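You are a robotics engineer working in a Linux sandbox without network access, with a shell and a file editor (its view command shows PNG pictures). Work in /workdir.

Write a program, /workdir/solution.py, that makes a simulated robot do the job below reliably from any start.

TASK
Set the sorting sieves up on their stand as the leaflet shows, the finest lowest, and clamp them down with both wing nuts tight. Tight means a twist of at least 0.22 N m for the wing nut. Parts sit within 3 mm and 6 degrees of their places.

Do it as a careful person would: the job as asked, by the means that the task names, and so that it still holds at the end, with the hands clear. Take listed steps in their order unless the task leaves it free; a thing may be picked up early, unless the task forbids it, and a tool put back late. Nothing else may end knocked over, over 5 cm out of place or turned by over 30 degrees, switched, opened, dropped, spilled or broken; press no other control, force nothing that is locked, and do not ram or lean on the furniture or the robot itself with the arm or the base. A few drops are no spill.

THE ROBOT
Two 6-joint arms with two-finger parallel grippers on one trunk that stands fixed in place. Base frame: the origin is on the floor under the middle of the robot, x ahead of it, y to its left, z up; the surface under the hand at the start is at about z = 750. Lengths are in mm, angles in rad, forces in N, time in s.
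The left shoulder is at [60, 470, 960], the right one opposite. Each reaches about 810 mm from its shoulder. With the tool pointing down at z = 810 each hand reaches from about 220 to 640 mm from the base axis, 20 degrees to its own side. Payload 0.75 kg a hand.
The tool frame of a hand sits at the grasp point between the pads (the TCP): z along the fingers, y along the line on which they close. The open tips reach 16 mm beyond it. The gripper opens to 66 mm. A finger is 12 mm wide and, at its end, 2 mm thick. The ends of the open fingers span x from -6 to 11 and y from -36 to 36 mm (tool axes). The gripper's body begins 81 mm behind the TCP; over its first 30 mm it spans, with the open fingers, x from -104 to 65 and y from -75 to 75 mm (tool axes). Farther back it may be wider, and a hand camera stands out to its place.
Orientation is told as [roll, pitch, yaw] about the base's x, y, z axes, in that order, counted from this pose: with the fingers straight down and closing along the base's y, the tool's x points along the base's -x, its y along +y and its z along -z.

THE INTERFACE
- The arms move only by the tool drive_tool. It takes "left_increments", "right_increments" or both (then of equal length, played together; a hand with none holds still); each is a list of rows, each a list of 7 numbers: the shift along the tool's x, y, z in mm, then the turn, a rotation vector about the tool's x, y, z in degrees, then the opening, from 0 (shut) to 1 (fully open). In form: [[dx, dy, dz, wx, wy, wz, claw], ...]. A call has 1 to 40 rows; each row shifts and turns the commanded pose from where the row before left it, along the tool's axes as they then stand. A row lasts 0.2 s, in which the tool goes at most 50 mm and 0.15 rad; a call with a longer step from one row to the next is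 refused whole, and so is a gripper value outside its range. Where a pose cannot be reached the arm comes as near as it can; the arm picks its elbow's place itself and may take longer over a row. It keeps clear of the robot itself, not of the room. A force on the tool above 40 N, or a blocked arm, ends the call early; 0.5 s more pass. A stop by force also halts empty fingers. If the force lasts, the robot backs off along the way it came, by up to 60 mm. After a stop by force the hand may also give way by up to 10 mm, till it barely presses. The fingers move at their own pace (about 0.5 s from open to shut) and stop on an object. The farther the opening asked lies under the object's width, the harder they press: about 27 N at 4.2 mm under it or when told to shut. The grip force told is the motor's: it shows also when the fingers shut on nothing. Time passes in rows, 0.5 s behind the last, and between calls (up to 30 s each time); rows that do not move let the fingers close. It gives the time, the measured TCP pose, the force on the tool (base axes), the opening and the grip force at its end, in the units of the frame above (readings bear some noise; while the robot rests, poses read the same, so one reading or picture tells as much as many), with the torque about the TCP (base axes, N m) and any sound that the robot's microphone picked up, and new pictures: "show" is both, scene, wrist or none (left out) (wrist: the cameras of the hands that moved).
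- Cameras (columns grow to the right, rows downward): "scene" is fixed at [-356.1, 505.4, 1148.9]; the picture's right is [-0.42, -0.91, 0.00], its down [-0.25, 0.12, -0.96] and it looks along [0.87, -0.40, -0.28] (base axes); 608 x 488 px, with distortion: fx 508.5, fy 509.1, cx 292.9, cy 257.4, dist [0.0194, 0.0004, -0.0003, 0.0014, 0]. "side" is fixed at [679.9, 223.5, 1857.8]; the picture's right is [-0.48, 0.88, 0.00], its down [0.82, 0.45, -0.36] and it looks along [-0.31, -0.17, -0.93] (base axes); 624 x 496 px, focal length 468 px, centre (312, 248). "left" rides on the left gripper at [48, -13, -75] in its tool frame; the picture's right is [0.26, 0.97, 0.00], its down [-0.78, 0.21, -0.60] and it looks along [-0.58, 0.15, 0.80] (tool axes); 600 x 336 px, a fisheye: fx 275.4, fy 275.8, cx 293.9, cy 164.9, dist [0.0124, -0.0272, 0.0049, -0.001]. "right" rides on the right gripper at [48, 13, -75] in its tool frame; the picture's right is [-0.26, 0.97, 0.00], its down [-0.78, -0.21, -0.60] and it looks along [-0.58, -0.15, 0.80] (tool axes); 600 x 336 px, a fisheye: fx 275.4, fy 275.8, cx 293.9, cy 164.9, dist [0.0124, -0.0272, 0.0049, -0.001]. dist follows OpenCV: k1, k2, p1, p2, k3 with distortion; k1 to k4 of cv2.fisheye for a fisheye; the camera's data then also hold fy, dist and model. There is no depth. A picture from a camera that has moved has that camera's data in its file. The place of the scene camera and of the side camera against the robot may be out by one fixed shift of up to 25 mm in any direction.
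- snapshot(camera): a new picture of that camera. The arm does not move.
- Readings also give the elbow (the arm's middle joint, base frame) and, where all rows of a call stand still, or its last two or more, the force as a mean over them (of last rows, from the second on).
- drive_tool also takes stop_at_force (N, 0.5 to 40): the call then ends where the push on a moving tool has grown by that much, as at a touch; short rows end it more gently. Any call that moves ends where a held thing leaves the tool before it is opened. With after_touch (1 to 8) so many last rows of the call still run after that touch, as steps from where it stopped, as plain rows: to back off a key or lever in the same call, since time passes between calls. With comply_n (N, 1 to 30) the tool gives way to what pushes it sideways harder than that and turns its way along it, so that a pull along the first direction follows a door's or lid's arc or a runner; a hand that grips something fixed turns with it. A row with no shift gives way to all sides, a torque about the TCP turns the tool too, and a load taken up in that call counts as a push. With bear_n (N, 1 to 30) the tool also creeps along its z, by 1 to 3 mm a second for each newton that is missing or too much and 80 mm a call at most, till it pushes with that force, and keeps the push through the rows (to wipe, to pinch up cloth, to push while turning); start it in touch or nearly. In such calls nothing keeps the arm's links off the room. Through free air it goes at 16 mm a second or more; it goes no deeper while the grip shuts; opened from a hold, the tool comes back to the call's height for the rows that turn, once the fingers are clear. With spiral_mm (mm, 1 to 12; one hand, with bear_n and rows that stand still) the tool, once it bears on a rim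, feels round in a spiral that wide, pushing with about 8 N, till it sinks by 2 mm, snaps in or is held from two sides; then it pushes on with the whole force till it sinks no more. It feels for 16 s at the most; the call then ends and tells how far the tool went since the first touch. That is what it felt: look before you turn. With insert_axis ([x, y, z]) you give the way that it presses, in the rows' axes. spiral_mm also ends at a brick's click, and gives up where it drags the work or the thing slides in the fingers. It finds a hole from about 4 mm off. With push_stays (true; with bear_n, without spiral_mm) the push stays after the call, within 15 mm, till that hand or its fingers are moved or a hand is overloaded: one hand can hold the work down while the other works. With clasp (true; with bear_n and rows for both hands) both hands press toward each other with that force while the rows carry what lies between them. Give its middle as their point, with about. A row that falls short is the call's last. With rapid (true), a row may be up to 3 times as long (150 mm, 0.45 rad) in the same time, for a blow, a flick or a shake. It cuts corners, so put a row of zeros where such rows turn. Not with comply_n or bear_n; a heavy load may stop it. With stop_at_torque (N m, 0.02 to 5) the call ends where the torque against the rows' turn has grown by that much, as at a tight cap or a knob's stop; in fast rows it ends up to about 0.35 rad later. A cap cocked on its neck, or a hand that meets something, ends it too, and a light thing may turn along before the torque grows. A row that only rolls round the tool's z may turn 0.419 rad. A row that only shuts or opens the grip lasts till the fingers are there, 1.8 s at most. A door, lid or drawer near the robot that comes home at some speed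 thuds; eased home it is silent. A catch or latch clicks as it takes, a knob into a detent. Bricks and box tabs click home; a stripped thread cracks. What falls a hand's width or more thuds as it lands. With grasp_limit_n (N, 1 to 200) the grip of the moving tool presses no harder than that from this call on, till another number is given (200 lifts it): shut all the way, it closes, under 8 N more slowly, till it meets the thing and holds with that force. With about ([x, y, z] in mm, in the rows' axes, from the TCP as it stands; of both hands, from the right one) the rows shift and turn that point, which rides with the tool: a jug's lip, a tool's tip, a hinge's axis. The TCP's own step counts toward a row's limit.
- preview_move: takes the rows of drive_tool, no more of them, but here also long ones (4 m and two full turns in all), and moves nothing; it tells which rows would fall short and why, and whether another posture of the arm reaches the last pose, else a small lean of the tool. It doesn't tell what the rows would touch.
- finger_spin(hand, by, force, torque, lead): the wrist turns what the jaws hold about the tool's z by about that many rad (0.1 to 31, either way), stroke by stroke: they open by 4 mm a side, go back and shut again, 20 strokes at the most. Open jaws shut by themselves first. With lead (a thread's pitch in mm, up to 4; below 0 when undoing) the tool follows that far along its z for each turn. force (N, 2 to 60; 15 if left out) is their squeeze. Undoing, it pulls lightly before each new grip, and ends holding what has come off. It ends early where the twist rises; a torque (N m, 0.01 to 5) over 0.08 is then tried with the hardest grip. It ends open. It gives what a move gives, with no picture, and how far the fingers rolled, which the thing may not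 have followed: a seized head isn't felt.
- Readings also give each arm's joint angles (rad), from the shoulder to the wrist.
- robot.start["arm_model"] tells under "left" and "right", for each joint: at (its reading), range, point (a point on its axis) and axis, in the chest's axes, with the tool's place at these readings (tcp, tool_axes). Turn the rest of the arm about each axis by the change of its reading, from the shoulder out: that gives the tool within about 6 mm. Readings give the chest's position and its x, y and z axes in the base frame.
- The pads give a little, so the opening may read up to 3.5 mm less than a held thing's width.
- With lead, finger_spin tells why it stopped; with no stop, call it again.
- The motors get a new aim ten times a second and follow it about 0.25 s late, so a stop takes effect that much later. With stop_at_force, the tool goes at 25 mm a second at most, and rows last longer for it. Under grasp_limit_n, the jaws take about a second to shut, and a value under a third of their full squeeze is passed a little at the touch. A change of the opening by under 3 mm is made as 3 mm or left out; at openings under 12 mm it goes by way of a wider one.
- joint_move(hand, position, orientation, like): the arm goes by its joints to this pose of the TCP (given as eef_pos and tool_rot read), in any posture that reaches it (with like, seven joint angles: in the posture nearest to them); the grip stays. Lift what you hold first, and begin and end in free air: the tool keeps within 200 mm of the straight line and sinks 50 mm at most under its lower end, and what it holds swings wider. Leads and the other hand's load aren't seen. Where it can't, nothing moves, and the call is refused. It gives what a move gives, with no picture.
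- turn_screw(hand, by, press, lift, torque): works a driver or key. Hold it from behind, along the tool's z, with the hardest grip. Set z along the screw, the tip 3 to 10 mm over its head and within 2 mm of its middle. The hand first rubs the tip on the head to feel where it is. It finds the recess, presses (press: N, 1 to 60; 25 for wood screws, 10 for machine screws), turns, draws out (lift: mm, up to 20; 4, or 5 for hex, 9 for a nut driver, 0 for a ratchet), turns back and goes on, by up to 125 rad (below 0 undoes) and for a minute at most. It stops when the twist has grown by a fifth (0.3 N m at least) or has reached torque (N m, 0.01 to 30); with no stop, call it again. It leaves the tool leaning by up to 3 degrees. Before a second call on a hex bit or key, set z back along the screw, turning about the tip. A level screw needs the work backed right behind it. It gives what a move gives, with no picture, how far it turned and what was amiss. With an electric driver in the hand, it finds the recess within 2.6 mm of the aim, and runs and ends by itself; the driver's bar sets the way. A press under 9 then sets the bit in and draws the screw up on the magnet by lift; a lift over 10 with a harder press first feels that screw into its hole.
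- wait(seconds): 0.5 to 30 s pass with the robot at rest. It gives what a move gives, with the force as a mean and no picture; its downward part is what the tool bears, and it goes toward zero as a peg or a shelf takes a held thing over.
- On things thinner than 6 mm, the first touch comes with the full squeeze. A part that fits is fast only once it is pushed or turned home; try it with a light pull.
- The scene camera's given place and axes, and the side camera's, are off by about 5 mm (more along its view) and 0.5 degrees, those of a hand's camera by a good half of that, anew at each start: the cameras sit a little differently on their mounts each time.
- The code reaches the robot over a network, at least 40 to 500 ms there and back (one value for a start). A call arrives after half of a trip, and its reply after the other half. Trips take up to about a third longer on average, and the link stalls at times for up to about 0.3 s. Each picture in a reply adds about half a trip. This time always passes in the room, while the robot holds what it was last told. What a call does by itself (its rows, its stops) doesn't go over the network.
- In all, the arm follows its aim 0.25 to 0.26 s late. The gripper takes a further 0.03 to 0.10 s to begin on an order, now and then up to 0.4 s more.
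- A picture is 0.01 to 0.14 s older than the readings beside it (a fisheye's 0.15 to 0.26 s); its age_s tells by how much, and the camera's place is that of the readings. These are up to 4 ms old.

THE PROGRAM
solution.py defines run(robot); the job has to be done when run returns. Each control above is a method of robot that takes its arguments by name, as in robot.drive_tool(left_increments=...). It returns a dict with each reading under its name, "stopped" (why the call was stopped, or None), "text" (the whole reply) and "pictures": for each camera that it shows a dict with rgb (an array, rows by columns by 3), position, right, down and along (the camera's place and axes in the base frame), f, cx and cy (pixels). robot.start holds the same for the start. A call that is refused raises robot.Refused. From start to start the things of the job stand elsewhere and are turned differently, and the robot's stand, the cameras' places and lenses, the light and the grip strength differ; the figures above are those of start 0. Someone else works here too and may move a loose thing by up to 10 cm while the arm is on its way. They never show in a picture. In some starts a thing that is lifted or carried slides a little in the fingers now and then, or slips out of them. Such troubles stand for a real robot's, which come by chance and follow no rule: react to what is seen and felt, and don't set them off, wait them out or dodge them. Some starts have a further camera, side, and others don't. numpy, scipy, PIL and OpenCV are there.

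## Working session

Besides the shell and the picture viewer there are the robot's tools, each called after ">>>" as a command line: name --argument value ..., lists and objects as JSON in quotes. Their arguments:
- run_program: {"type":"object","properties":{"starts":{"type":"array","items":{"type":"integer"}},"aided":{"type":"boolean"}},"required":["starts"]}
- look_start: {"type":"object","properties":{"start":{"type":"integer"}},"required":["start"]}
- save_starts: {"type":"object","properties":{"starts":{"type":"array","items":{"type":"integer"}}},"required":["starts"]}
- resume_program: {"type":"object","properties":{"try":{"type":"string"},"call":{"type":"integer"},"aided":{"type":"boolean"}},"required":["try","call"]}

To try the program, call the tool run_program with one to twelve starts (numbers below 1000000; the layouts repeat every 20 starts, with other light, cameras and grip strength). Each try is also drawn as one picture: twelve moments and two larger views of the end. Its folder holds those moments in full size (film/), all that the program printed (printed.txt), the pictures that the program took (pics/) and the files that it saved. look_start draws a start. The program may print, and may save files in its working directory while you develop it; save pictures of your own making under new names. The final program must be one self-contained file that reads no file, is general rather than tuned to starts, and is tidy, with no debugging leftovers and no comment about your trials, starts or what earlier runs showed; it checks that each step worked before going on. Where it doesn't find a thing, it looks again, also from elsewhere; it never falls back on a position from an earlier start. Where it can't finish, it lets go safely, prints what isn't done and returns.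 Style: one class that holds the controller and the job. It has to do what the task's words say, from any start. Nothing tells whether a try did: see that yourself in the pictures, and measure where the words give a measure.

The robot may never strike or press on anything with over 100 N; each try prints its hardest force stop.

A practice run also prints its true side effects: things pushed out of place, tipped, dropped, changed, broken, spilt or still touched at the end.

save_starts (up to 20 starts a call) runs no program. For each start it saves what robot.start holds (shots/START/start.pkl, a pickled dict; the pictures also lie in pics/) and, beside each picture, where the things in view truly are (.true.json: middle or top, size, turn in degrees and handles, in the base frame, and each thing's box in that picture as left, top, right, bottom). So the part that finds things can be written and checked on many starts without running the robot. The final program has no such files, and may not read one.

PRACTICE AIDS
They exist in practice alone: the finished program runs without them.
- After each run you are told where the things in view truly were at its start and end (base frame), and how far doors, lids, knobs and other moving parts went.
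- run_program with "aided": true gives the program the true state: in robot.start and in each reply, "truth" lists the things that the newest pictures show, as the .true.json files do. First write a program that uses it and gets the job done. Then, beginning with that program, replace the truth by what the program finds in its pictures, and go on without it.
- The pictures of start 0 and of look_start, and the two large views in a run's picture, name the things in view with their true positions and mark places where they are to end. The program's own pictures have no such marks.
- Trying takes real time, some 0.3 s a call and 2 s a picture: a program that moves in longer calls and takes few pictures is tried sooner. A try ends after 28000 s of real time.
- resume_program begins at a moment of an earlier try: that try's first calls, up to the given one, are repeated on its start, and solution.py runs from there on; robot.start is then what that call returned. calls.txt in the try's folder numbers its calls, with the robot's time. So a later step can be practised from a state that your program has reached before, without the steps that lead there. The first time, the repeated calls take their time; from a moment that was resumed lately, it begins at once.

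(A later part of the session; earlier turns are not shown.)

View /workdir/tmp/m.png

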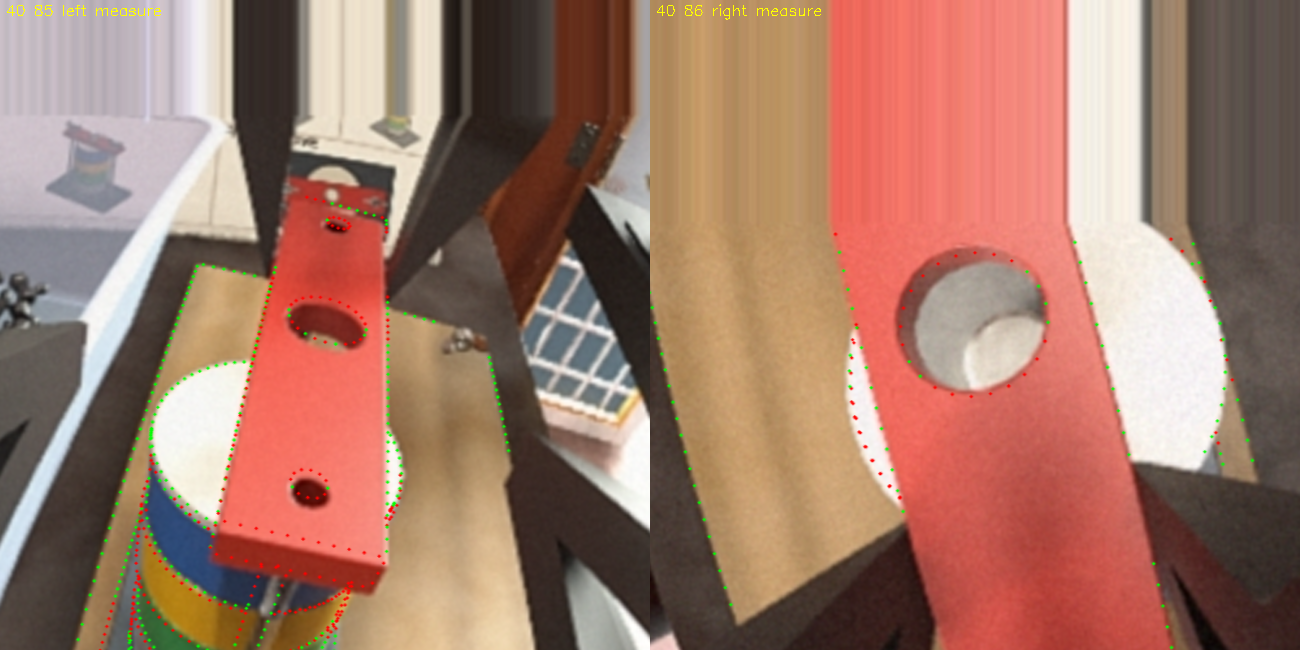

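```bash
cd /workdir; wc -l src/*.py; df -h . | tail -1
```

```text
  210 src/a_geom.py
  117 src/b_solids.py
   77 src/c_models.py
  247 src/d_vision.py
   73 src/d_w.py
  140 src/e_plan.py
  210 src/f_core.py
  142 src/g_move.py
  184 src/h_find.py
  185 src/i_job.py
  158 src/k_clamp.py
   52 src/m_run.py
 1795 total
/dev/vda        252G   22G   60G  27% /
```

```bash
cd /workdir; cat src/e_plan.py src/f_core.py
```

```text
# ---------------------------------------------------------------- planning

OPENING = {'sieve': 26.0, 'lid': 40.0, 'yoke': 54.0, 'nut': 42.0}
ROUND = ('sieve', 'lid')
APPROACH = 45.0
# A nut is turned with the fingers part open: set down beside its hub, each one pushes a wing round.
PINS, PINS_IN, PINS_OUT = np.array([3.3, 0.0, 11.0]), 14.0, 34.0
RUNNING_OPENING, TIGHTENING_OPENING = 22.5, 18.5
FREE_PLAY, LAST_ROLL = 51 * DEG, 2.8
LONGEST_STROKE = 150 * DEG  # under half a turn, so that the wings show how far the nut went
SNUG_TURNS = 5.85  # just short of the yoke, which one nut alone would only tip
TIGHT, BRACE_FORCE = 0.38, 18.0  # N m on top of a free nut's torque, and N
WORK_AREA, BETWEEN_HANDS = np.array([[450.0, 0.0, BOARD_TOP], [370.0, 0.0, BOARD_TOP]])
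FIRST_LOOK = {hand: pose(hand_axes(0.26 * side, -0.14, 0.0), (290, 150 * side, 1050)) for hand, side in SIDE.items()}
# From where the left hand looks the board over: its place on the board's axes, then yaw, lean and heading in degrees.
SURVEY = [(-90, 170, 206, 65, 22, -60), (-100, 180, 206, -60, 15, -45), (-170, 300, 201, -75, 0, 0),
          (-50, 240, 201, 0, 30, -135), (-200, 150, 261, -15, 20, -45)]
REST = {hand: pose(hand_axes(-0.5 * side), (320, 330 * side, 1000)) for hand, side in SIDE.items()}


def tips_at(point, R):
    return pose(R, np.asarray(point, float) - R @ FINGERTIP)


def is_lying(T):
    return T[2, 2] < 0.8


def lying_grasps(T):
    """Grasps of a lying nut, by its wing tips or else its hub's ends, the fingers' corners on the ground."""
    def corner_at(point, R):
        return tips_at(point - 4.5 * math.tanh(3 * R[:, 0] @ down) * R[:, 0], R)

    down, ground = -T[2, :3], lowest(NUT, T)
    across = unit(down * [0, 1, 1])
    low_tip = WING_TIP * [1.12 * np.sign(down[0]), 1, 1]
    past_tips = WING_TIP[2] * Z + min(5.0, 0.5 + carry(T, low_tip)[2] - ground) * across
    under_hub = 6 * Z + (carry(T, 6 * Z)[2] - ground) * down
    for lean, flip in itertools.product(np.arange(-180, 180, 7.5) * DEG, (0, math.pi)):
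        R = hand_axes(90 * DEG, lean) @ turn(flip * Z)
        if R[:, 2] @ across > 0.65:
            for share, dislike in ((0.5, 0), (0.75, 2), (1.0, 6))[:3 if abs(down[0]) > 0.15 else 1]:
                levelled = pose(turn(share * np.cross(across, down)), low_tip) @ shifted(corner_at(past_tips, R), -low_tip)
                yield levelled, dislike + (R[:, 0] @ down) ** 2, 34.0
        for skew in np.arange(-30, 31, 15) * DEG if abs(lean) < 50 * DEG else ():
            R = T[:3, :3].T @ hand_axes(heading(T[:3, 2]) + 90 * DEG + flip + skew, lean)
            yield corner_at(under_hub, R), 1 + 20 * down[2] ** 2 + lean ** 2 + 8 * skew ** 2, 14.3


def grasps(part):
    """Tool poses, in a part's own frame, that hold it, with how little each is liked and the width held."""
    if part.kind == 'nut' and is_lying(part.T):
        yield from lying_grasps(part.T)
        return
    for lean in np.arange(-50, 51, 10) * DEG:
        R = hand_axes(90 * DEG if part.kind in ('yoke', 'nut') else 0.0, lean)
        if part.kind == 'sieve':
            for side in (-1, 1):
                point = (9 * math.sin(lean), side * (SIEVE_RADIUS - 1.5), SIEVE_HEIGHT - 15 * math.cos(lean))
                yield tips_at(point, R), lean ** 2, 2.5
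        elif part.kind == 'lid':
            yield tips_at(20 * Z + 4 * R[:, 2], R), lean ** 2, 2 * KNOB_RADIUS
        elif part.kind == 'yoke':
            for along in (-30, 0, 30):
                yield tips_at((0, along, 1.5 + 5 * abs(math.sin(lean))), R), lean ** 2 + (along / 50) ** 2, 2 * YOKE_HALF[0]
        else:
            yield tips_at(WING_TIP[2] * Z + 6 * R[:, 2], R), lean ** 2, 34.0


def turned_about(T, count=24):
    """T turned about its own z in so many even steps."""
    return [T @ upright((0, 0, 0), 2 * math.pi * k / count) for k in range(count)]


def alike(part):
    """The poses that a part may as well be taken to have."""
    return turned_about(part.T, 24 if part.kind in ROUND else 1 if is_lying(part.T) else 2)


def parking_poses(part, spot, tilts):
    """Poses in which to let go of a part on the board, each with how little it is liked."""
    return [(resting(part.pieces, turn(yaw * Z) @ turn(tilt * X), spot, BOARD_TOP), 2 * math.sin(2 * tilt) ** 2)
            for tilt in tilts for yaw in np.arange(0, 360, 20) * DEG]


def backed_off(T, distance=APPROACH):
    """The tool pose from which T is approached: back along the fingers and up."""
    return shifted(T, distance * unit(Z - T[:3, 2]))


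def within_reach(hand, T):
    return norm(T[:3, 3] - WRIST_TO_TCP * T[:3, 2] - SHOULDER[hand]) < UPPER_ARM + FOREARM + 25


def strain(q):
    """How awkward a posture is: without end outside the joints' ranges, great near their ends."""
    if joint_room(q) < 0:
        return math.inf
    return float(np.exp(-np.minimum(q - JOINT_LOW, JOINT_HIGH - q) / [0.1, 0.1, 0.35, 0.2, 0.2, 0.1]).sum())


def stride(a, b):
    """The length of a move between two postures, in mm of the hand's way or their like in turning."""
    return norm((b - a) * [500, 500, 400, 280, 280, 280])


def stopovers(hand, q):
    """The posture q, and others that have the hand higher or nearer to the robot."""
    T = tool_pose(hand, q)
    inward = compass(heading(SHOULDER[hand] - T[:3, 3]))
    shifts = itertools.product((0, 50, 110, 175), (0, 50, 100), (0, 90))
    others = [joints_at(hand, shifted(T, up * Z - back * X + near * inward)) for up, back, near in shifts][1:]
    return [q] + [other for other in others if joint_room(other) > 0]


def paced(postures, pace):
    """One posture for each row along a way through these."""
    marks = np.cumsum([0] + [stride(a, b) + 1e-6 for a, b in zip(postures, postures[1:])])
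    at = eased(marks[-1], pace) * marks[-1]
    return list(np.stack([np.interp(at, marks, joint) for joint in np.transpose(postures)], 1))


def doubt_at_rest(thing, shift):
    """The covariance of a resting thing's pose."""
    doubt = spread((shift, shift, 0.3), (0.005, 0.005, 1e-4 if thing.kind in ROUND else 0.08))
    if thing.kind == 'nut':
        return doubt + spread(0, (0, 0, 0.1), thing.T[:3, :3])
    return doubt + doubt_in_hand(thing, 1.0) if norm(thing.T[:2, 2]) > 0.03 else doubt


def doubt_in_hand(part, shift):
    return spread(shift, np.array([1, 1, 0.01 if part.kind in ROUND else 1]) * shift / 35, part.T[:3, :3])


def standing_proud(part, seat):
    """How far the highest point of a part's foot stands over its seat."""
    radius = max(norm(corner[:2]) for corner in part.pieces[0].corners)
    return part.T[2, 3] - seat[2, 3] + min(radius, SIEVE_RADIUS) * norm(part.T[:2, 2])


# ---------------------------------------------------------------- the controller

class Setback(Exception):
    """A step did not work out."""


class SieveJob:
    """Drives both arms, keeps track of the things and does the job."""

    def __init__(self, robot):
        self.robot = robot
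        self.board = Record(name='board', kind='board', pieces=BOARD, T=upright(WORK_AREA))
        self.stand = Record(name='stand', kind='stand', pieces=STAND)
        self.things, self.nuts, self.stack_offset = [self.board], {}, np.zeros(3)
        self.loose, self.spots, self.surveys = kit(), [], 0
        self.arms = {hand: Record(
            claw=1.0, held=None, mount=MOUNT[hand], wood=USUAL_WOOD, last_seen=None,
            lag={way: -way * FRICTION_LAG for way in (1, -1)}, aim=None,
            errors=np.zeros(24), cov=np.diag(ARM_ERRORS ** 2)) for hand in HANDS}
        self.read(robot.start)

    # ------------------------------------------------------------ where the hands are

    def read(self, reply):
        self.reply = reply
        for hand, arm in self.arms.items():
            R = Rotation.from_euler('xyz', reply[hand + '_tool_rot']).as_matrix() @ hand_axes(0.0)
            arm.read = pose(R, reply[hand + '_eef_pos'])
            arm.q = joints_at(hand, arm.read)
            arm.opening = reply[hand + '_grip_width']
            arm.force = np.array(reply.get(hand + '_mean force', reply[hand + '_ft_force']))
            arm.moment = np.array(reply[hand + '_moment'])

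    def camera(self, hand, q=None):
        """The true pose of a hand's camera at these joint readings."""
        arm = self.arms[hand]
        foot, joints, mount, rest = arm.errors.reshape(4, 6)
        shoulder = pose(p=SHOULDER[hand])
        T = nudged(shoulder, foot) @ inverse(shoulder) @ tool_pose(hand, (arm.q if q is None else q) + joints)
        return nudged(T @ MOUNT[hand] @ nudged(pose(), mount), rest)

    def tool(self, hand, q=None):
        return self.camera(hand, q) @ inverse(self.arms[hand].mount)

    def solids(self, hand):
        return hand_solids(hand, self.tool(hand), self.arms[hand].opening)

    def joints_for(self, hand, T):
        """The joint readings at which the tool truly has the pose T."""
        arm = self.arms[hand]
        foot, joints, mount, rest = arm.errors.reshape(4, 6)
        shoulder = pose(p=SHOULDER[hand])
        flange = nudged(T @ arm.mount, -rest) @ inverse(MOUNT[hand] @ nudged(pose(), mount))
        return joints_at(hand, shoulder @ inverse(nudged(shoulder, foot)) @ flange) - joints

    # ------------------------------------------------------------ looking

    def picture(self, hand):
        arm, shot = self.arms[hand], self.robot.snapshot(camera=hand)['pictures'][hand]
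        view = arm.view = new_view(shot, self.camera(hand), arm.wood)
        view.hand, view.q = hand, arm.q
        for parts, grown in ((self.solids(hand)[:2], 0.8), (self.solids(OTHER[hand]), 3.0)):
            view.hands += [(pieces, inverse(view.T) @ T, grown) for pieces, T in parts]
        return view

    def find_fingers(self, hand, views):
        """Find how the camera sits on the hand from pictures that show the fingers wide open."""
        blend = Record(**vars(views[0]))
        blend.rgb, blend.T, blend.hands = np.mean([view.rgb for view in views], axis=0), MOUNT[hand], []
        fingers = [Record(pieces=pieces, T=T) for pieces, T in hand_solids(hand, pose(), FULL_OPENING)[:2]]
        pairs = [(blend, Record(pieces=one.pieces[:1], T=one.T)) for one in fingers]
        self.arms[hand].mount = fit_pose(blend, spread(3, 0.003), pairs, fingers, 4).T
        for view in views:
            view.hands[:2] = [(one.pieces, inverse(blend.T) @ one.T, 0.8) for one in fingers]

    def camera_doubt(self, view):
        """How a view's pose depends on its arm's errors, and its covariance."""
        hand, arm, T = view.hand, self.arms[view.hand], view.T
        if arm.last_seen is not None:
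            kept = np.r_[np.ones(18), np.full(6, math.exp(-0.03 - norm(view.q - arm.last_seen) / 0.5))]
            arm.errors = arm.errors * kept
            arm.cov = arm.cov * np.outer(kept, kept) + np.diag((1 - kept ** 2) * ARM_ERRORS ** 2)
        arm.last_seen = view.q
        H = np.hstack([lever(T[:3, 3] - SHOULDER[hand]), jacobian(hand, view.q + arm.errors[6:12], T[:3, 3]),
                       block_diag(T[:3, :3], T[:3, :3]), np.eye(6)])
        return H, H @ arm.cov @ H.T

    def calibrate(self, view, H, before, after):
        """Learn the arm's errors from where a picture was truly taken."""
        arm = self.arms[view.hand]
        gain = arm.cov @ H.T @ np.linalg.inv(before)
        for _ in range(3):
            arm.errors = arm.errors + gain @ gap(self.camera(view.hand, view.q), view.T)
        arm.cov = arm.cov - gain @ (before - after) @ gain.T

    def note_wood(self, view):
        grid = ground_grid(self.board.T, np.arange(-100, 101, 10), np.arange(-305, 306, 10), BOARD_TOP).reshape(-1, 3)
        seen = grid[in_sight(view, grid, self.things[1:])]
        if len(seen) > 60:
            view.wood = self.arms[view.hand].wood = np.median(sample(view, project(view, seen)[None])[0], axis=0)

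    def track_stand(self, view, cov, drift):
        """See where the stand, which is loose on the board, has got to."""
        movers, pairs = [view, self.stand], [(view, self.board), (view, self.stand)]
        priors, doubt = [view.T, self.stand.T], spread((drift, drift, 0.01), (1e-5, 1e-5, drift / 70))
        if fit_pose(self.stand, doubt, pairs[1:], self.things, 2).share > 0.4:
            refine_poses(movers, priors, block_diag(cov, doubt), pairs, self.things)
            priors[1] = upright(np.r_[self.stand.T[:2, 3], BOARD_TOP], heading(self.stand.T[:3, 0]))
        view.T, self.stand.T = priors

    def locate(self, view, drift=0.0):
        """Find where a picture was taken from the board and the stand, which may have drifted."""
        H, cov = self.camera_doubt(view)
        view.T = self.camera(view.hand, view.q)
        self.note_wood(view)
        if drift:
            self.track_stand(view, cov, drift)
        searches = 4 if np.trace(cov[3:, 3:]) > 0.015 ** 2 else 1
        view.fit = fit_pose(view, cov, [(view, thing) for thing in self.things[:2]], self.things, searches)
        if view.fit.share > 0.55 and view.fit.count > 25 * searches:
            self.calibrate(view, H, cov, view.fit.cov)
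        view.T = self.camera(view.hand, view.q)
        return view

    def look(self, hand, drift=0.0):
        return self.locate(self.picture(hand), drift)

    # ------------------------------------------------------------ moving

    def take_over(self, hand):
        """Make the commanded pose known, at the start or after a stop, by setting it where the arm is."""
        arm = self.arms[hand]
        arm.aim = tool_pose(hand, arm.q - sag(hand, arm.q) - (arm.lag[1] + arm.lag[-1]) / 2)
        angles = Rotation.from_matrix(arm.aim[:3, :3] @ hand_axes(0.0)).as_euler('xyz')
        try:
            self.read(self.robot.joint_move(hand=hand, position=arm.aim[:3, 3].tolist(), orientation=angles.tolist()))
        except self.robot.Refused:
            arm.aim = arm.read

    def play(self, hand, aims, **options):
        """Send the commanded pose through these poses; gives why it stopped early, if it did."""
        arm, rows = self.arms[hand], []
        for aim in aims:
            for step in row_steps(arm.aim, aim):
                move = inverse(arm.aim) @ step
                shift, degrees = move[:3, 3].round(1), (turn_vector(move[:3, :3]) / DEG).round(2)
                arm.aim = arm.aim @ pose(turn(degrees * DEG), shift)  # the robot rounds its rows like this
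                rows.append(np.r_[shift, degrees, arm.claw].tolist())
        for first in range(0, len(rows), 40):
            try:
                self.read(self.robot.drive_tool(**{hand + '_increments': rows[first:first + 40]}, **options))
                stopped = self.reply['stopped']
            except self.robot.Refused as refusal:
                stopped = str(refusal)
            if stopped:
                for one in HANDS:
                    self.take_over(one)
                if 'stop_at_torque' not in options:
                    raise Setback(f'the {hand} arm was stopped: {stopped}')
                return stopped
        return None

    def follow(self, hand, path, learn=True, **options):
        """Go through these joint readings, each joint's aim leading by what its friction holds back."""
        arm, aims, way = self.arms[hand], [], np.zeros(6)
        if min(map(joint_room, path)) < min(joint_room(arm.q), 0) - 0.04:
            raise Setback(f'the {hand} arm does not reach that far')
        for before, q in zip([arm.q] + path, path):
            way = np.where(np.abs(q - before) > 1e-5, np.sign(q - before), way)
            lag = (arm.lag[1] * (1 + way) + arm.lag[-1] * (1 - way)) / 2
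            aims.append(tool_pose(hand, q - sag(hand, q) - lag))
        if len(aims) == 1 and norm(gap(arm.aim, aims[0])[:3]) < LEAST_STEP:
            aims.insert(0, shifted(aims[0], 2 * LEAST_STEP * Z))
        stopped = self.play(hand, aims, **options)
        if learn and not stopped:
            miss = np.clip(arm.q - path[-1], -0.02, 0.02)
            for sign in (1, -1):
                rate = np.r_[0.4 * (way == sign)[:3] + 0.1 * (way == -sign)[:3], [0.2] * 3]
                usual = -sign * FRICTION_LAG
                arm.lag[sign] = np.clip(arm.lag[sign] + rate * miss, usual - 0.012, usual + 0.012)
        return stopped

    def glide(self, hand, T, pace=30.0, **options):
        """Go straight to a tool pose, easing in and out; pace is in mm a row."""
        start = self.tool(hand)
        twist = gap(start, T)
        length = max(norm(twist[:3]), 280 * norm(twist[3:]))
        path = [self.joints_for(hand, nudged(start, twist * share)) for share in eased(length, pace)]
        return self.follow(hand, path, **options)

    def settle(self, hand, T, point=FINGERTIP, slack=(0.6, 1.2, 0.02), tries=5):
        """Bring a point of the hand to where the pose T puts it, moving as few joints as will do.

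        slack is what may remain of the error sideways, in height and in turn."""
        arm = self.arms[hand]
        scale = 1 / np.repeat(slack, (2, 1, 3))
        for attempt in range(tries + 1):
            here = self.tool(hand) @ pose(p=point)
            error = gap(here, T @ pose(p=point)) * scale
            if max(norm(error[:2]), abs(error[2]), norm(error[3:])) < 1:
                return True
            if attempt < tries:
                self.follow(hand, [arm.q + fewest_joints(jacobian(hand, arm.q, here[:3, 3]) * scale[:, None], error)])
        return False

    def fingers(self, hand, opening, **options):
        arm = self.arms[hand]
        arm.claw = float(np.clip(opening / FULL_OPENING, 0, 1))
        self.play(hand, [arm.aim], **options)
```

```bash
cd /workdir; cat src/g_move.py src/h_find.py
```

```text
    # ------------------------------------------------------------ finding ways

    def arm_extent(self, hand, q, opening=None):
        """The room that an arm takes: fingers, palm, links, and what it holds."""
        arm, T = self.arms[hand], self.tool(hand, q)
        *fingers, palm = hand_solids(hand, T, arm.opening if opening is None else opening)
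        joints = chain(hand, q + arm.errors[6:12])[1]
        held = [(arm.held.pieces, T @ arm.grip)] if arm.held and opening is None else []
        return np.vstack([extent(fingers + held), extent([palm], 5), span(joints[1:3], 45), span(joints[2:4], 42)])

    def room_extent(self, without=()):
        """The room that the things take; the table and the board come first."""
        things = [(thing.pieces, thing.T) for thing in self.things[1:] if not any(thing is one for one in without)]
        return extent([(GROUND + SURROUNDINGS, self.board.T), (PLATFORM, pose())] + things)

    def effort(self, hand, T, opening, room):
        """How awkward it is to come to the tool pose T and work there."""
        if not within_reach(hand, T):
            return math.inf
        total = 0.0
        for there in (T, backed_off(T)):
            q = self.joints_for(hand, there)
            total += strain(q) / 2
            if total == math.inf:
                break
            arm = self.arm_extent(hand, q, opening)
            free = min(clearance(arm, room[2:]), clearance(arm[6:], room[:2]))
            total += math.exp(-free / 6) if free > 0.5 and clearance(arm[:6], room[1:2]) > 0 else math.inf
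        return total

    def route(self, hand, goal, room):
        """A clear way to a posture, as the postures along it, or None."""
        def free(q):
            return clearance(self.arm_extent(hand, q), room)

        def is_clear(a, b):
            key = a.tobytes() + b.tobytes()
            if key not in checked:
                steps = np.random.default_rng(0).permutation(np.linspace(a, b, 2 + int(stride(a, b) / 22)))
                checked[key] = all(free(q) > min(14, *(0.7 * there - 1 + 0.07 * stride(q, end) for end, there in ends))
                                   for q in steps)
            return checked[key]

        start, checked = self.arms[hand].q, {}
        ends = [(start, min(free(start), 1.5 * free(start))), (goal, max(free(goal), 0))]
        ways = [[start, a, b, goal] for a, b in itertools.product(stopovers(hand, start), stopovers(hand, goal))]
        ways.sort(key=lambda way: sum(map(stride, way, way[1:])))
        return next((way for way in ways if all(is_clear(way[k], way[k + 1]) for k in (2, 0, 1))), None)

    def travel(self, hand, T, pace=44.0):
        """Go to a tool pose round all obstacles; the other arm makes way if it has to."""
        goal, other, held = self.joints_for(hand, T), OTHER[hand], [self.arms[hand].held]
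        for last in (False, True):
            beside = self.arm_extent(other, self.arms[other].q) + np.float32([[-8], [8]])
            way = self.route(hand, goal, np.vstack([self.room_extent(held), beside]))
            if way:
                self.follow(hand, paced(way, pace))
                return
            if last or T is REST[hand]:
                raise Setback(f'no clear way for the {hand} arm')
            self.travel(other, REST[other])

    def best_move(self, part, goals):
        """The easiest way for one hand to take a part to one of the (pose, dislike) goals, or None."""
        room, best = self.room_extent([part]), Record(effort=math.inf)
        starts = [(T, 0.0) for T in alike(part)]
        for hand, (grasp, total, width) in itertools.product(HANDS, sorted(grasps(part), key=lambda one: one[1])):
            chosen = []
            for poses in (starts, goals):
                if total < best.effort:
                    efforts = [dislike + self.effort(hand, T @ grasp, OPENING[part.kind], room)
                               if total + dislike < best.effort else math.inf for T, dislike in poses]
                    total += min(efforts)
                    chosen.append(poses[int(np.argmin(efforts))][0])
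            if total < best.effort:
                best = Record(effort=total, hand=hand, grasp=grasp, width=width, start=chosen[0], goal=chosen[1])
        return best if best.effort < math.inf else None

    def free_spots(self, part, near):
        """Free spots on the board, well apart, the nearest first."""
        radius = max(norm(corner) for piece in part.pieces for corner in piece.corners)
        room, found = self.room_extent([part])[2:], []
        grid = ground_grid(self.board.T, *(np.arange(radius + 25 - half, half - radius - 25, 15) for half in BOARD_HALF),
                           BOARD_TOP + 5).reshape(-1, 3)
        for spot in sorted(grid, key=lambda spot: norm((spot - near)[:2])):
            if all(norm(spot - other) > 55 for other in found) and clearance(span(spot[None], radius), room) > 35:
                found.append(spot)
        return found[:6]

    def relay_move(self, part):
        """A move to another spot of the board that makes the part easier to take on from there."""
        if is_lying(part.T):
            spots = self.free_spots(part, 0.7 * part.T[:3, 3] + 0.3 * BETWEEN_HANDS)
            choices = [parking_poses(part, spot, np.arange(-32, 33, 8) * DEG) for spot in spots[:3]]
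            choices += [[(T, 4 + 3 * T[0, 2]) for T, _ in parking_poses(part, spot, (-90 * DEG, 90 * DEG))] for spot in spots[:3]]
        else:
            choices = [parking_poses(part, spot, [0.0]) for spot in self.free_spots(part, BETWEEN_HANDS)]
        moves = []
        for goals in choices:
            if not any(move.effort < 4.5 for move in moves):
                moves += filter(None, [self.best_move(part, goals)])
        if not moves:
            raise Setback(f'no way to take the {part.name}')
        return min(moves, key=lambda move: move.effort)

    def best_post(self, hand, part, goal, worker_poses):
        """The tool pose from which a hand best watches the other one bring a part to the goal."""
        arm, worker = self.arms[hand], OTHER[hand]
        room = np.vstack([self.room_extent([part]), extent([(part.pieces, shifted(goal, up * Z)) for up in (0, 30)], 18)]
                         + [self.arm_extent(worker, self.joints_for(worker, T), OPENING[part.kind])
                            + np.float32([[-20], [20]]) for T in worker_poses])
        placed = Record(pieces=part.pieces, T=shifted(goal, 8 * Z))
        target = carry(placed.T, 5 * Z)
        worker_eye = unit(carry(worker_poses[0], MOUNT[worker][:3, 3]) - target)
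        blocking = [Record(pieces=pieces, T=T) for pieces, T in hand_solids(worker, shifted(worker_poses[0], 8 * Z), 20)]
        blocking += [thing for thing in self.things if thing is not part]
        marks = np.vstack([carry(placed.T, piece.edges[::4, 0]) for piece in part.pieces])
        plate = carry(self.stand.T, STAND[0].edges[::6, 0] + 12 * Z)
        options = []
        for toward, lean, roll, distance in itertools.product(
                np.arange(-10, 131, 20) * -SIDE[hand] * DEG, np.arange(15, 91, 15) * DEG,
                np.arange(-135, 181, 45) * DEG, (160, 200, 250)):
            R = hand_axes(toward + roll, lean, toward)
            sight = R @ unit(np.array([-0.42, 0.1 * SIDE[hand], 0.9]))
            T = pose(R, target - distance * sight - R @ arm.mount[:3, 3])
            if 0.2 < -sight[2] < 0.8 and within_reach(hand, T):
                q = self.joints_for(hand, T)
                options.append((strain(q) + distance / 150 + 3 * (sight[2] + 0.4) ** 2 + (sight @ worker_eye) ** 4
                                + stride(q, arm.q) / 2000, q, T))
        best, view = (math.inf, None), Record(**vars(arm.view))
        view.hands = view.hands[:2]
        for cost, q, T in sorted(options, key=lambda option: option[0]):
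            if cost >= best[0]:
                break
            if clearance(self.arm_extent(hand, q, FULL_OPENING), room) > 12:
                view.T = self.camera(hand, q)
                cost += 2 * (1 - in_sight(view, marks, blocking).mean()) + 1 - in_sight(view, plate, blocking).mean()
                best = min(best, (cost, T), key=lambda option: option[0])
        if best[1] is None:
            raise Setback(f'no place to watch from for the {hand} hand')
        return best[1]

    # ------------------------------------------------------------ finding the things

    def lay_out(self, views, height, step, rate):
        """A grid over the work area at a height, the sum of the views' ratings on it, and how many saw it."""
        grid = ground_grid(self.board.T, np.arange(-250, 251, step), np.arange(-510, 511, step), BOARD_TOP + height)
        values, weights = np.zeros((2, *grid.shape[:2]))
        for view in views:
            rgb, seen = overhead(view, grid, self.things[1:])
            values += seen * rate(Record(rgb=rgb, wood=view.wood, seen=seen, grid=grid, eye=view.T[:3, 3]))
            weights += seen
        return grid, values, weights

    def board_margin(self, points):
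        """How far inside the board's edge these points lie."""
        return (BOARD_HALF - np.abs(carry(inverse(self.board.T), points)[..., :2])).min(-1)

    def grounds_near(self, spot):
        """The heights at which a thing seen near a spot may rest."""
        margin = self.board_margin(spot)
        return [BOARD_TOP] * int(margin > -15) + [TABLE_TOP] * int(margin < 3)

    def is_open(self, grid):
        """Which points of a grid lie on the open part of the table."""
        local = carry(inverse(self.board.T), grid)
        local[..., 2] = 1
        outside = [(local @ piece.planes[:, :3].T + piece.planes[:, 3]).max(-1) > 0 for piece in SURROUNDINGS]
        return np.all(outside, axis=0) & (grid[..., 0] > TABLE_EDGE)

    def find_board(self, views):
        """Lay the board roughly where its shape covers the most wood."""
        grid, values, weights = self.lay_out(views, 0, 5, lambda laid: woodiness(laid.rgb, laid.wood))
        size = tuple((2 * (BOARD_HALF[::-1] // 5) + 1).astype(int))
        score = cv2.boxFilter(values - 0.4 * weights, -1, size, borderType=cv2.BORDER_CONSTANT)
        self.board.T = upright(grid[next(peaks(cv2.GaussianBlur(score, (0, 0), 3), 1, 1))])

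    def get_bearings(self, hand, views):
        """Calibrate an arm afresh from its views, beginning with each in turn; gives how well they fit."""
        arm, outcomes = self.arms[hand], []
        for first in range(len(views)):
            arm.errors, arm.cov, arm.last_seen = np.zeros(24), np.diag(ARM_ERRORS ** 2), None
            for view in views[first:] + views[:first]:
                self.locate(view)
            outcomes.append((np.mean([view.fit.share for view in views]), arm.errors, arm.cov, arm.last_seen))
            if min(view.fit.share for view in views) > 0.66:
                break
        _, arm.errors, arm.cov, arm.last_seen = max(outcomes, key=lambda outcome: outcome[0])
        return np.median([self.locate(view).fit.share for view in views])

    def likely_poses(self, thing, views):
        """Level poses at which the views show a thing's paint in its shape."""
        piece = thing.pieces[0]
        grid, values, weights = self.lay_out(views, piece.corners[:, 2].max() - 3, 4,
                                             lambda laid: looks_like(piece.paint, laid.rgb, laid.wood))
        yaws = [0.0] if piece.radius else np.arange(-90, 90, 10) * DEG
        scores = np.array([outline_score(values, weights, piece, yaw, 4) for yaw in yaws]) * self.is_open(grid)
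        for cell in peaks(scores.max(0), 4, 10):
            yield upright(grid[cell], heading(self.board.T[:3, 0]) + yaws[scores.argmax(0)[cell]])

    def ways_to_rest(self, T):
        """The poses near this one in which a thing may rest: level, or tipped over an edge of the board."""
        spot, R = T[:2, 3], turn(heading(T[:3, 0]) * Z)
        poses = [pose(R, np.r_[spot, ground]) for ground in self.grounds_near(T[:3, 3])]
        for axis, place, half in zip(self.board.T[:3, :2].T, carry(inverse(self.board.T), T[:3, 3]), BOARD_HALF):
            if -15 < abs(place) - half < 55:
                poses.append(pose(turn(0.2 * np.sign(place) * np.cross(Z, axis)) @ R, np.r_[spot, BOARD_TOP - 3]))
        return poses

    def forget(self, thing):
        self.things = [one for one in self.things if one is not thing]

    def find(self, thing, views, guesses=()):
        """Find a thing in the views, at one of the guessed poses or anywhere; tells whether it did."""
        self.forget(thing)
        groups, fits = [guesses] + [self.ways_to_rest(T) for T in self.likely_poses(thing, views)], []
        pairs = [(view, thing) for view in views]
        for poses in groups:
            if not any(belief(fit) > 0.6 for fit in fits):
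                for thing.T in poses:
                    fits.append(fit_pose(thing, doubt_at_rest(thing, 4), pairs, self.things + [thing], 2))
        best = max(fits, key=lambda fit: belief(fit) - norm(fit.T[:2, 2]) * (0.8 if self.board_margin(fit.T[:3, 3]) > 4 else 0.1))
        thing.T = best.T
        return belief(best) > 0.42

    def nut_spots(self, views):
        """Spots at which something small lies that is none of the known things, the likeliest first."""
        def rate(laid):
            margin = self.board_margin(laid.eye + (laid.grid - laid.eye) * (1 + 5 / (laid.eye[2] - BOARD_TOP)))
            return sum(oddness(laid.rgb, laid.wood, laid.seen & zone) for zone in (margin > 3, margin < -3))

        grid, values, weights = self.lay_out(views, 4, 2, rate)
        score = (local_mean(values, weights + 0.5, 3.5) - 1.5 * local_mean(values, weights + 0.5, 12)) * self.is_open(grid)
        room = extent([(thing.pieces, thing.T) for thing in self.things[1:]])
        return [grid[cell] for cell in peaks(score, 12, 13) if clearance(span(grid[cell][None]), room) > 6]

    def find_nut(self, nut, spot, views):
        """Try each way a nut can rest near a spot, in the first of the views, and fit the best ones."""
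        tried, fits = [], []
        for ground in self.grounds_near(spot):
            for nut.T in resting_nuts(spot, ground):
                tried.append((slide_into_place(views[0], nut, self.things, 11), nut.T))
        for _, nut.T in sorted(tried, key=lambda one: -one[0])[:12]:
            fits.append(fit_pose(nut, doubt_at_rest(nut, 1.5), [(view, nut) for view in views], self.things, 0))
        best = max(fits, key=belief)
        nut.T = best.T
        return belief(best) > 0.42

    def close_ups(self, spot):
        """Two near views of a spot, from different sides."""
        room, options, views = self.room_extent(), [], []
        for hand, yaw, lean, swing in itertools.product(HANDS, np.arange(-90, 91, 30) * DEG, (0, 0.25, 0.5), (-0.7, 0, 0.7)):
            outward = heading(spot - SHOULDER[hand])
            R = hand_axes(outward + yaw, lean, outward + swing)
            T = pose(R, spot - R @ (-10, 0, 75))
            options.append((self.effort(hand, T, FULL_OPENING, room + np.float32([[-10], [10]])) + lean, hand, T))
        for _ in range(2):
            effort, hand, T = min(options, key=lambda option: option[0] + sum(
                3 * math.exp(-norm(carry(option[2], MOUNT[option[1]][:3, 3]) - view.T[:3, 3]) / 50) for view in views))
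            if effort < math.inf:
                self.arms[hand].claw = 1.0
                self.travel(hand, T)
                views.append(self.look(hand))
        return views

    def seek_nut(self, nut):
        """Look closely at the likely spots till one of them turns out to be a nut."""
        for spot in self.spots[:5]:
            self.things = [thing for thing in self.things if not (thing is nut or thing.kind == 'spot' and thing.spot is spot)]
            views = self.close_ups(spot)
            self.things.append(nut)
            if views and self.find_nut(nut, spot, views):
                return
            self.forget(nut)

    def look_round(self):
        """Pictures of the whole board from both hands, each time from a little elsewhere."""
        views, swing = [], 14 * math.sin(2.2 * self.surveys)
        self.surveys += 1
        for x, y, z, yaw, lean, toward in SURVEY:
            for hand, side in SIDE.items():
                self.arms[hand].claw = 1.0
                R = hand_axes(side * (yaw + swing) * DEG, lean * DEG, side * toward * DEG)
                self.travel(hand, self.board.T @ pose(R, (x, side * (y + abs(swing)), z + abs(swing))))
            views += [self.picture(hand) for hand in HANDS]
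        return views

    def take_stock(self, views):
        """Find the stand, the loose parts, and the spots where nuts may lie."""
        self.things = [self.board]
        found = self.find(self.stand, views, [self.stand.T])
        self.stand.T = upright(np.r_[self.stand.T[:2, 3], BOARD_TOP], heading(self.stand.T[:3, 0]))
        self.things += [self.stand, *self.nuts.values()]
        if not found:
            raise Setback('the stand is not to be seen')
        large = [part for part in self.loose if part.kind != 'nut']
        for part in sorted(large, key=lambda part: part.pieces[0].paint not in STRONG_PAINTS):
            if self.find(part, views, [] if part.T is None else [part.T, self.seats(part)[0][0]]):
                self.things.append(part)
        self.spots = self.nut_spots(views)
        self.things += [Record(kind='spot', spot=spot, pieces=[drum(22, -5, 13)], T=pose(p=spot))
                        for spot in self.spots[:len(self.loose) - len(large)]]

    def survey(self):
        self.take_stock([self.locate(view, drift=2) for view in self.look_round()])

    def first_survey(self):
        """Find the board, calibrate both arms on it and find the parts."""
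        for hand in HANDS:
            self.take_over(hand)
        for hand in HANDS:
            self.glide(hand, shifted(FIRST_LOOK[hand], 15 * self.surveys * X))
        self.things = [self.board]
        self.find_board([self.picture(hand) for hand in HANDS])
        self.stand.T = self.board.T @ pose(p=STAND_ON_BOARD)
        self.things.append(self.stand)
        views = self.look_round()
        for hand, own in zip(HANDS, (views[0::2], views[1::2])):
            self.find_fingers(hand, own)
            self.get_bearings(hand, own)
        shift = -np.mean([arm.errors[:3] for arm in self.arms.values()], axis=0) * [1, 1, 0]
        self.board.T, self.stand.T = shifted(self.board.T, shift), shifted(self.stand.T, shift)
        if min(self.get_bearings(hand, own) for hand, own in zip(HANDS, (views[0::2], views[1::2]))) < 0.6:
            raise Setback('the board is not to be made out')
        self.take_stock(views)
```

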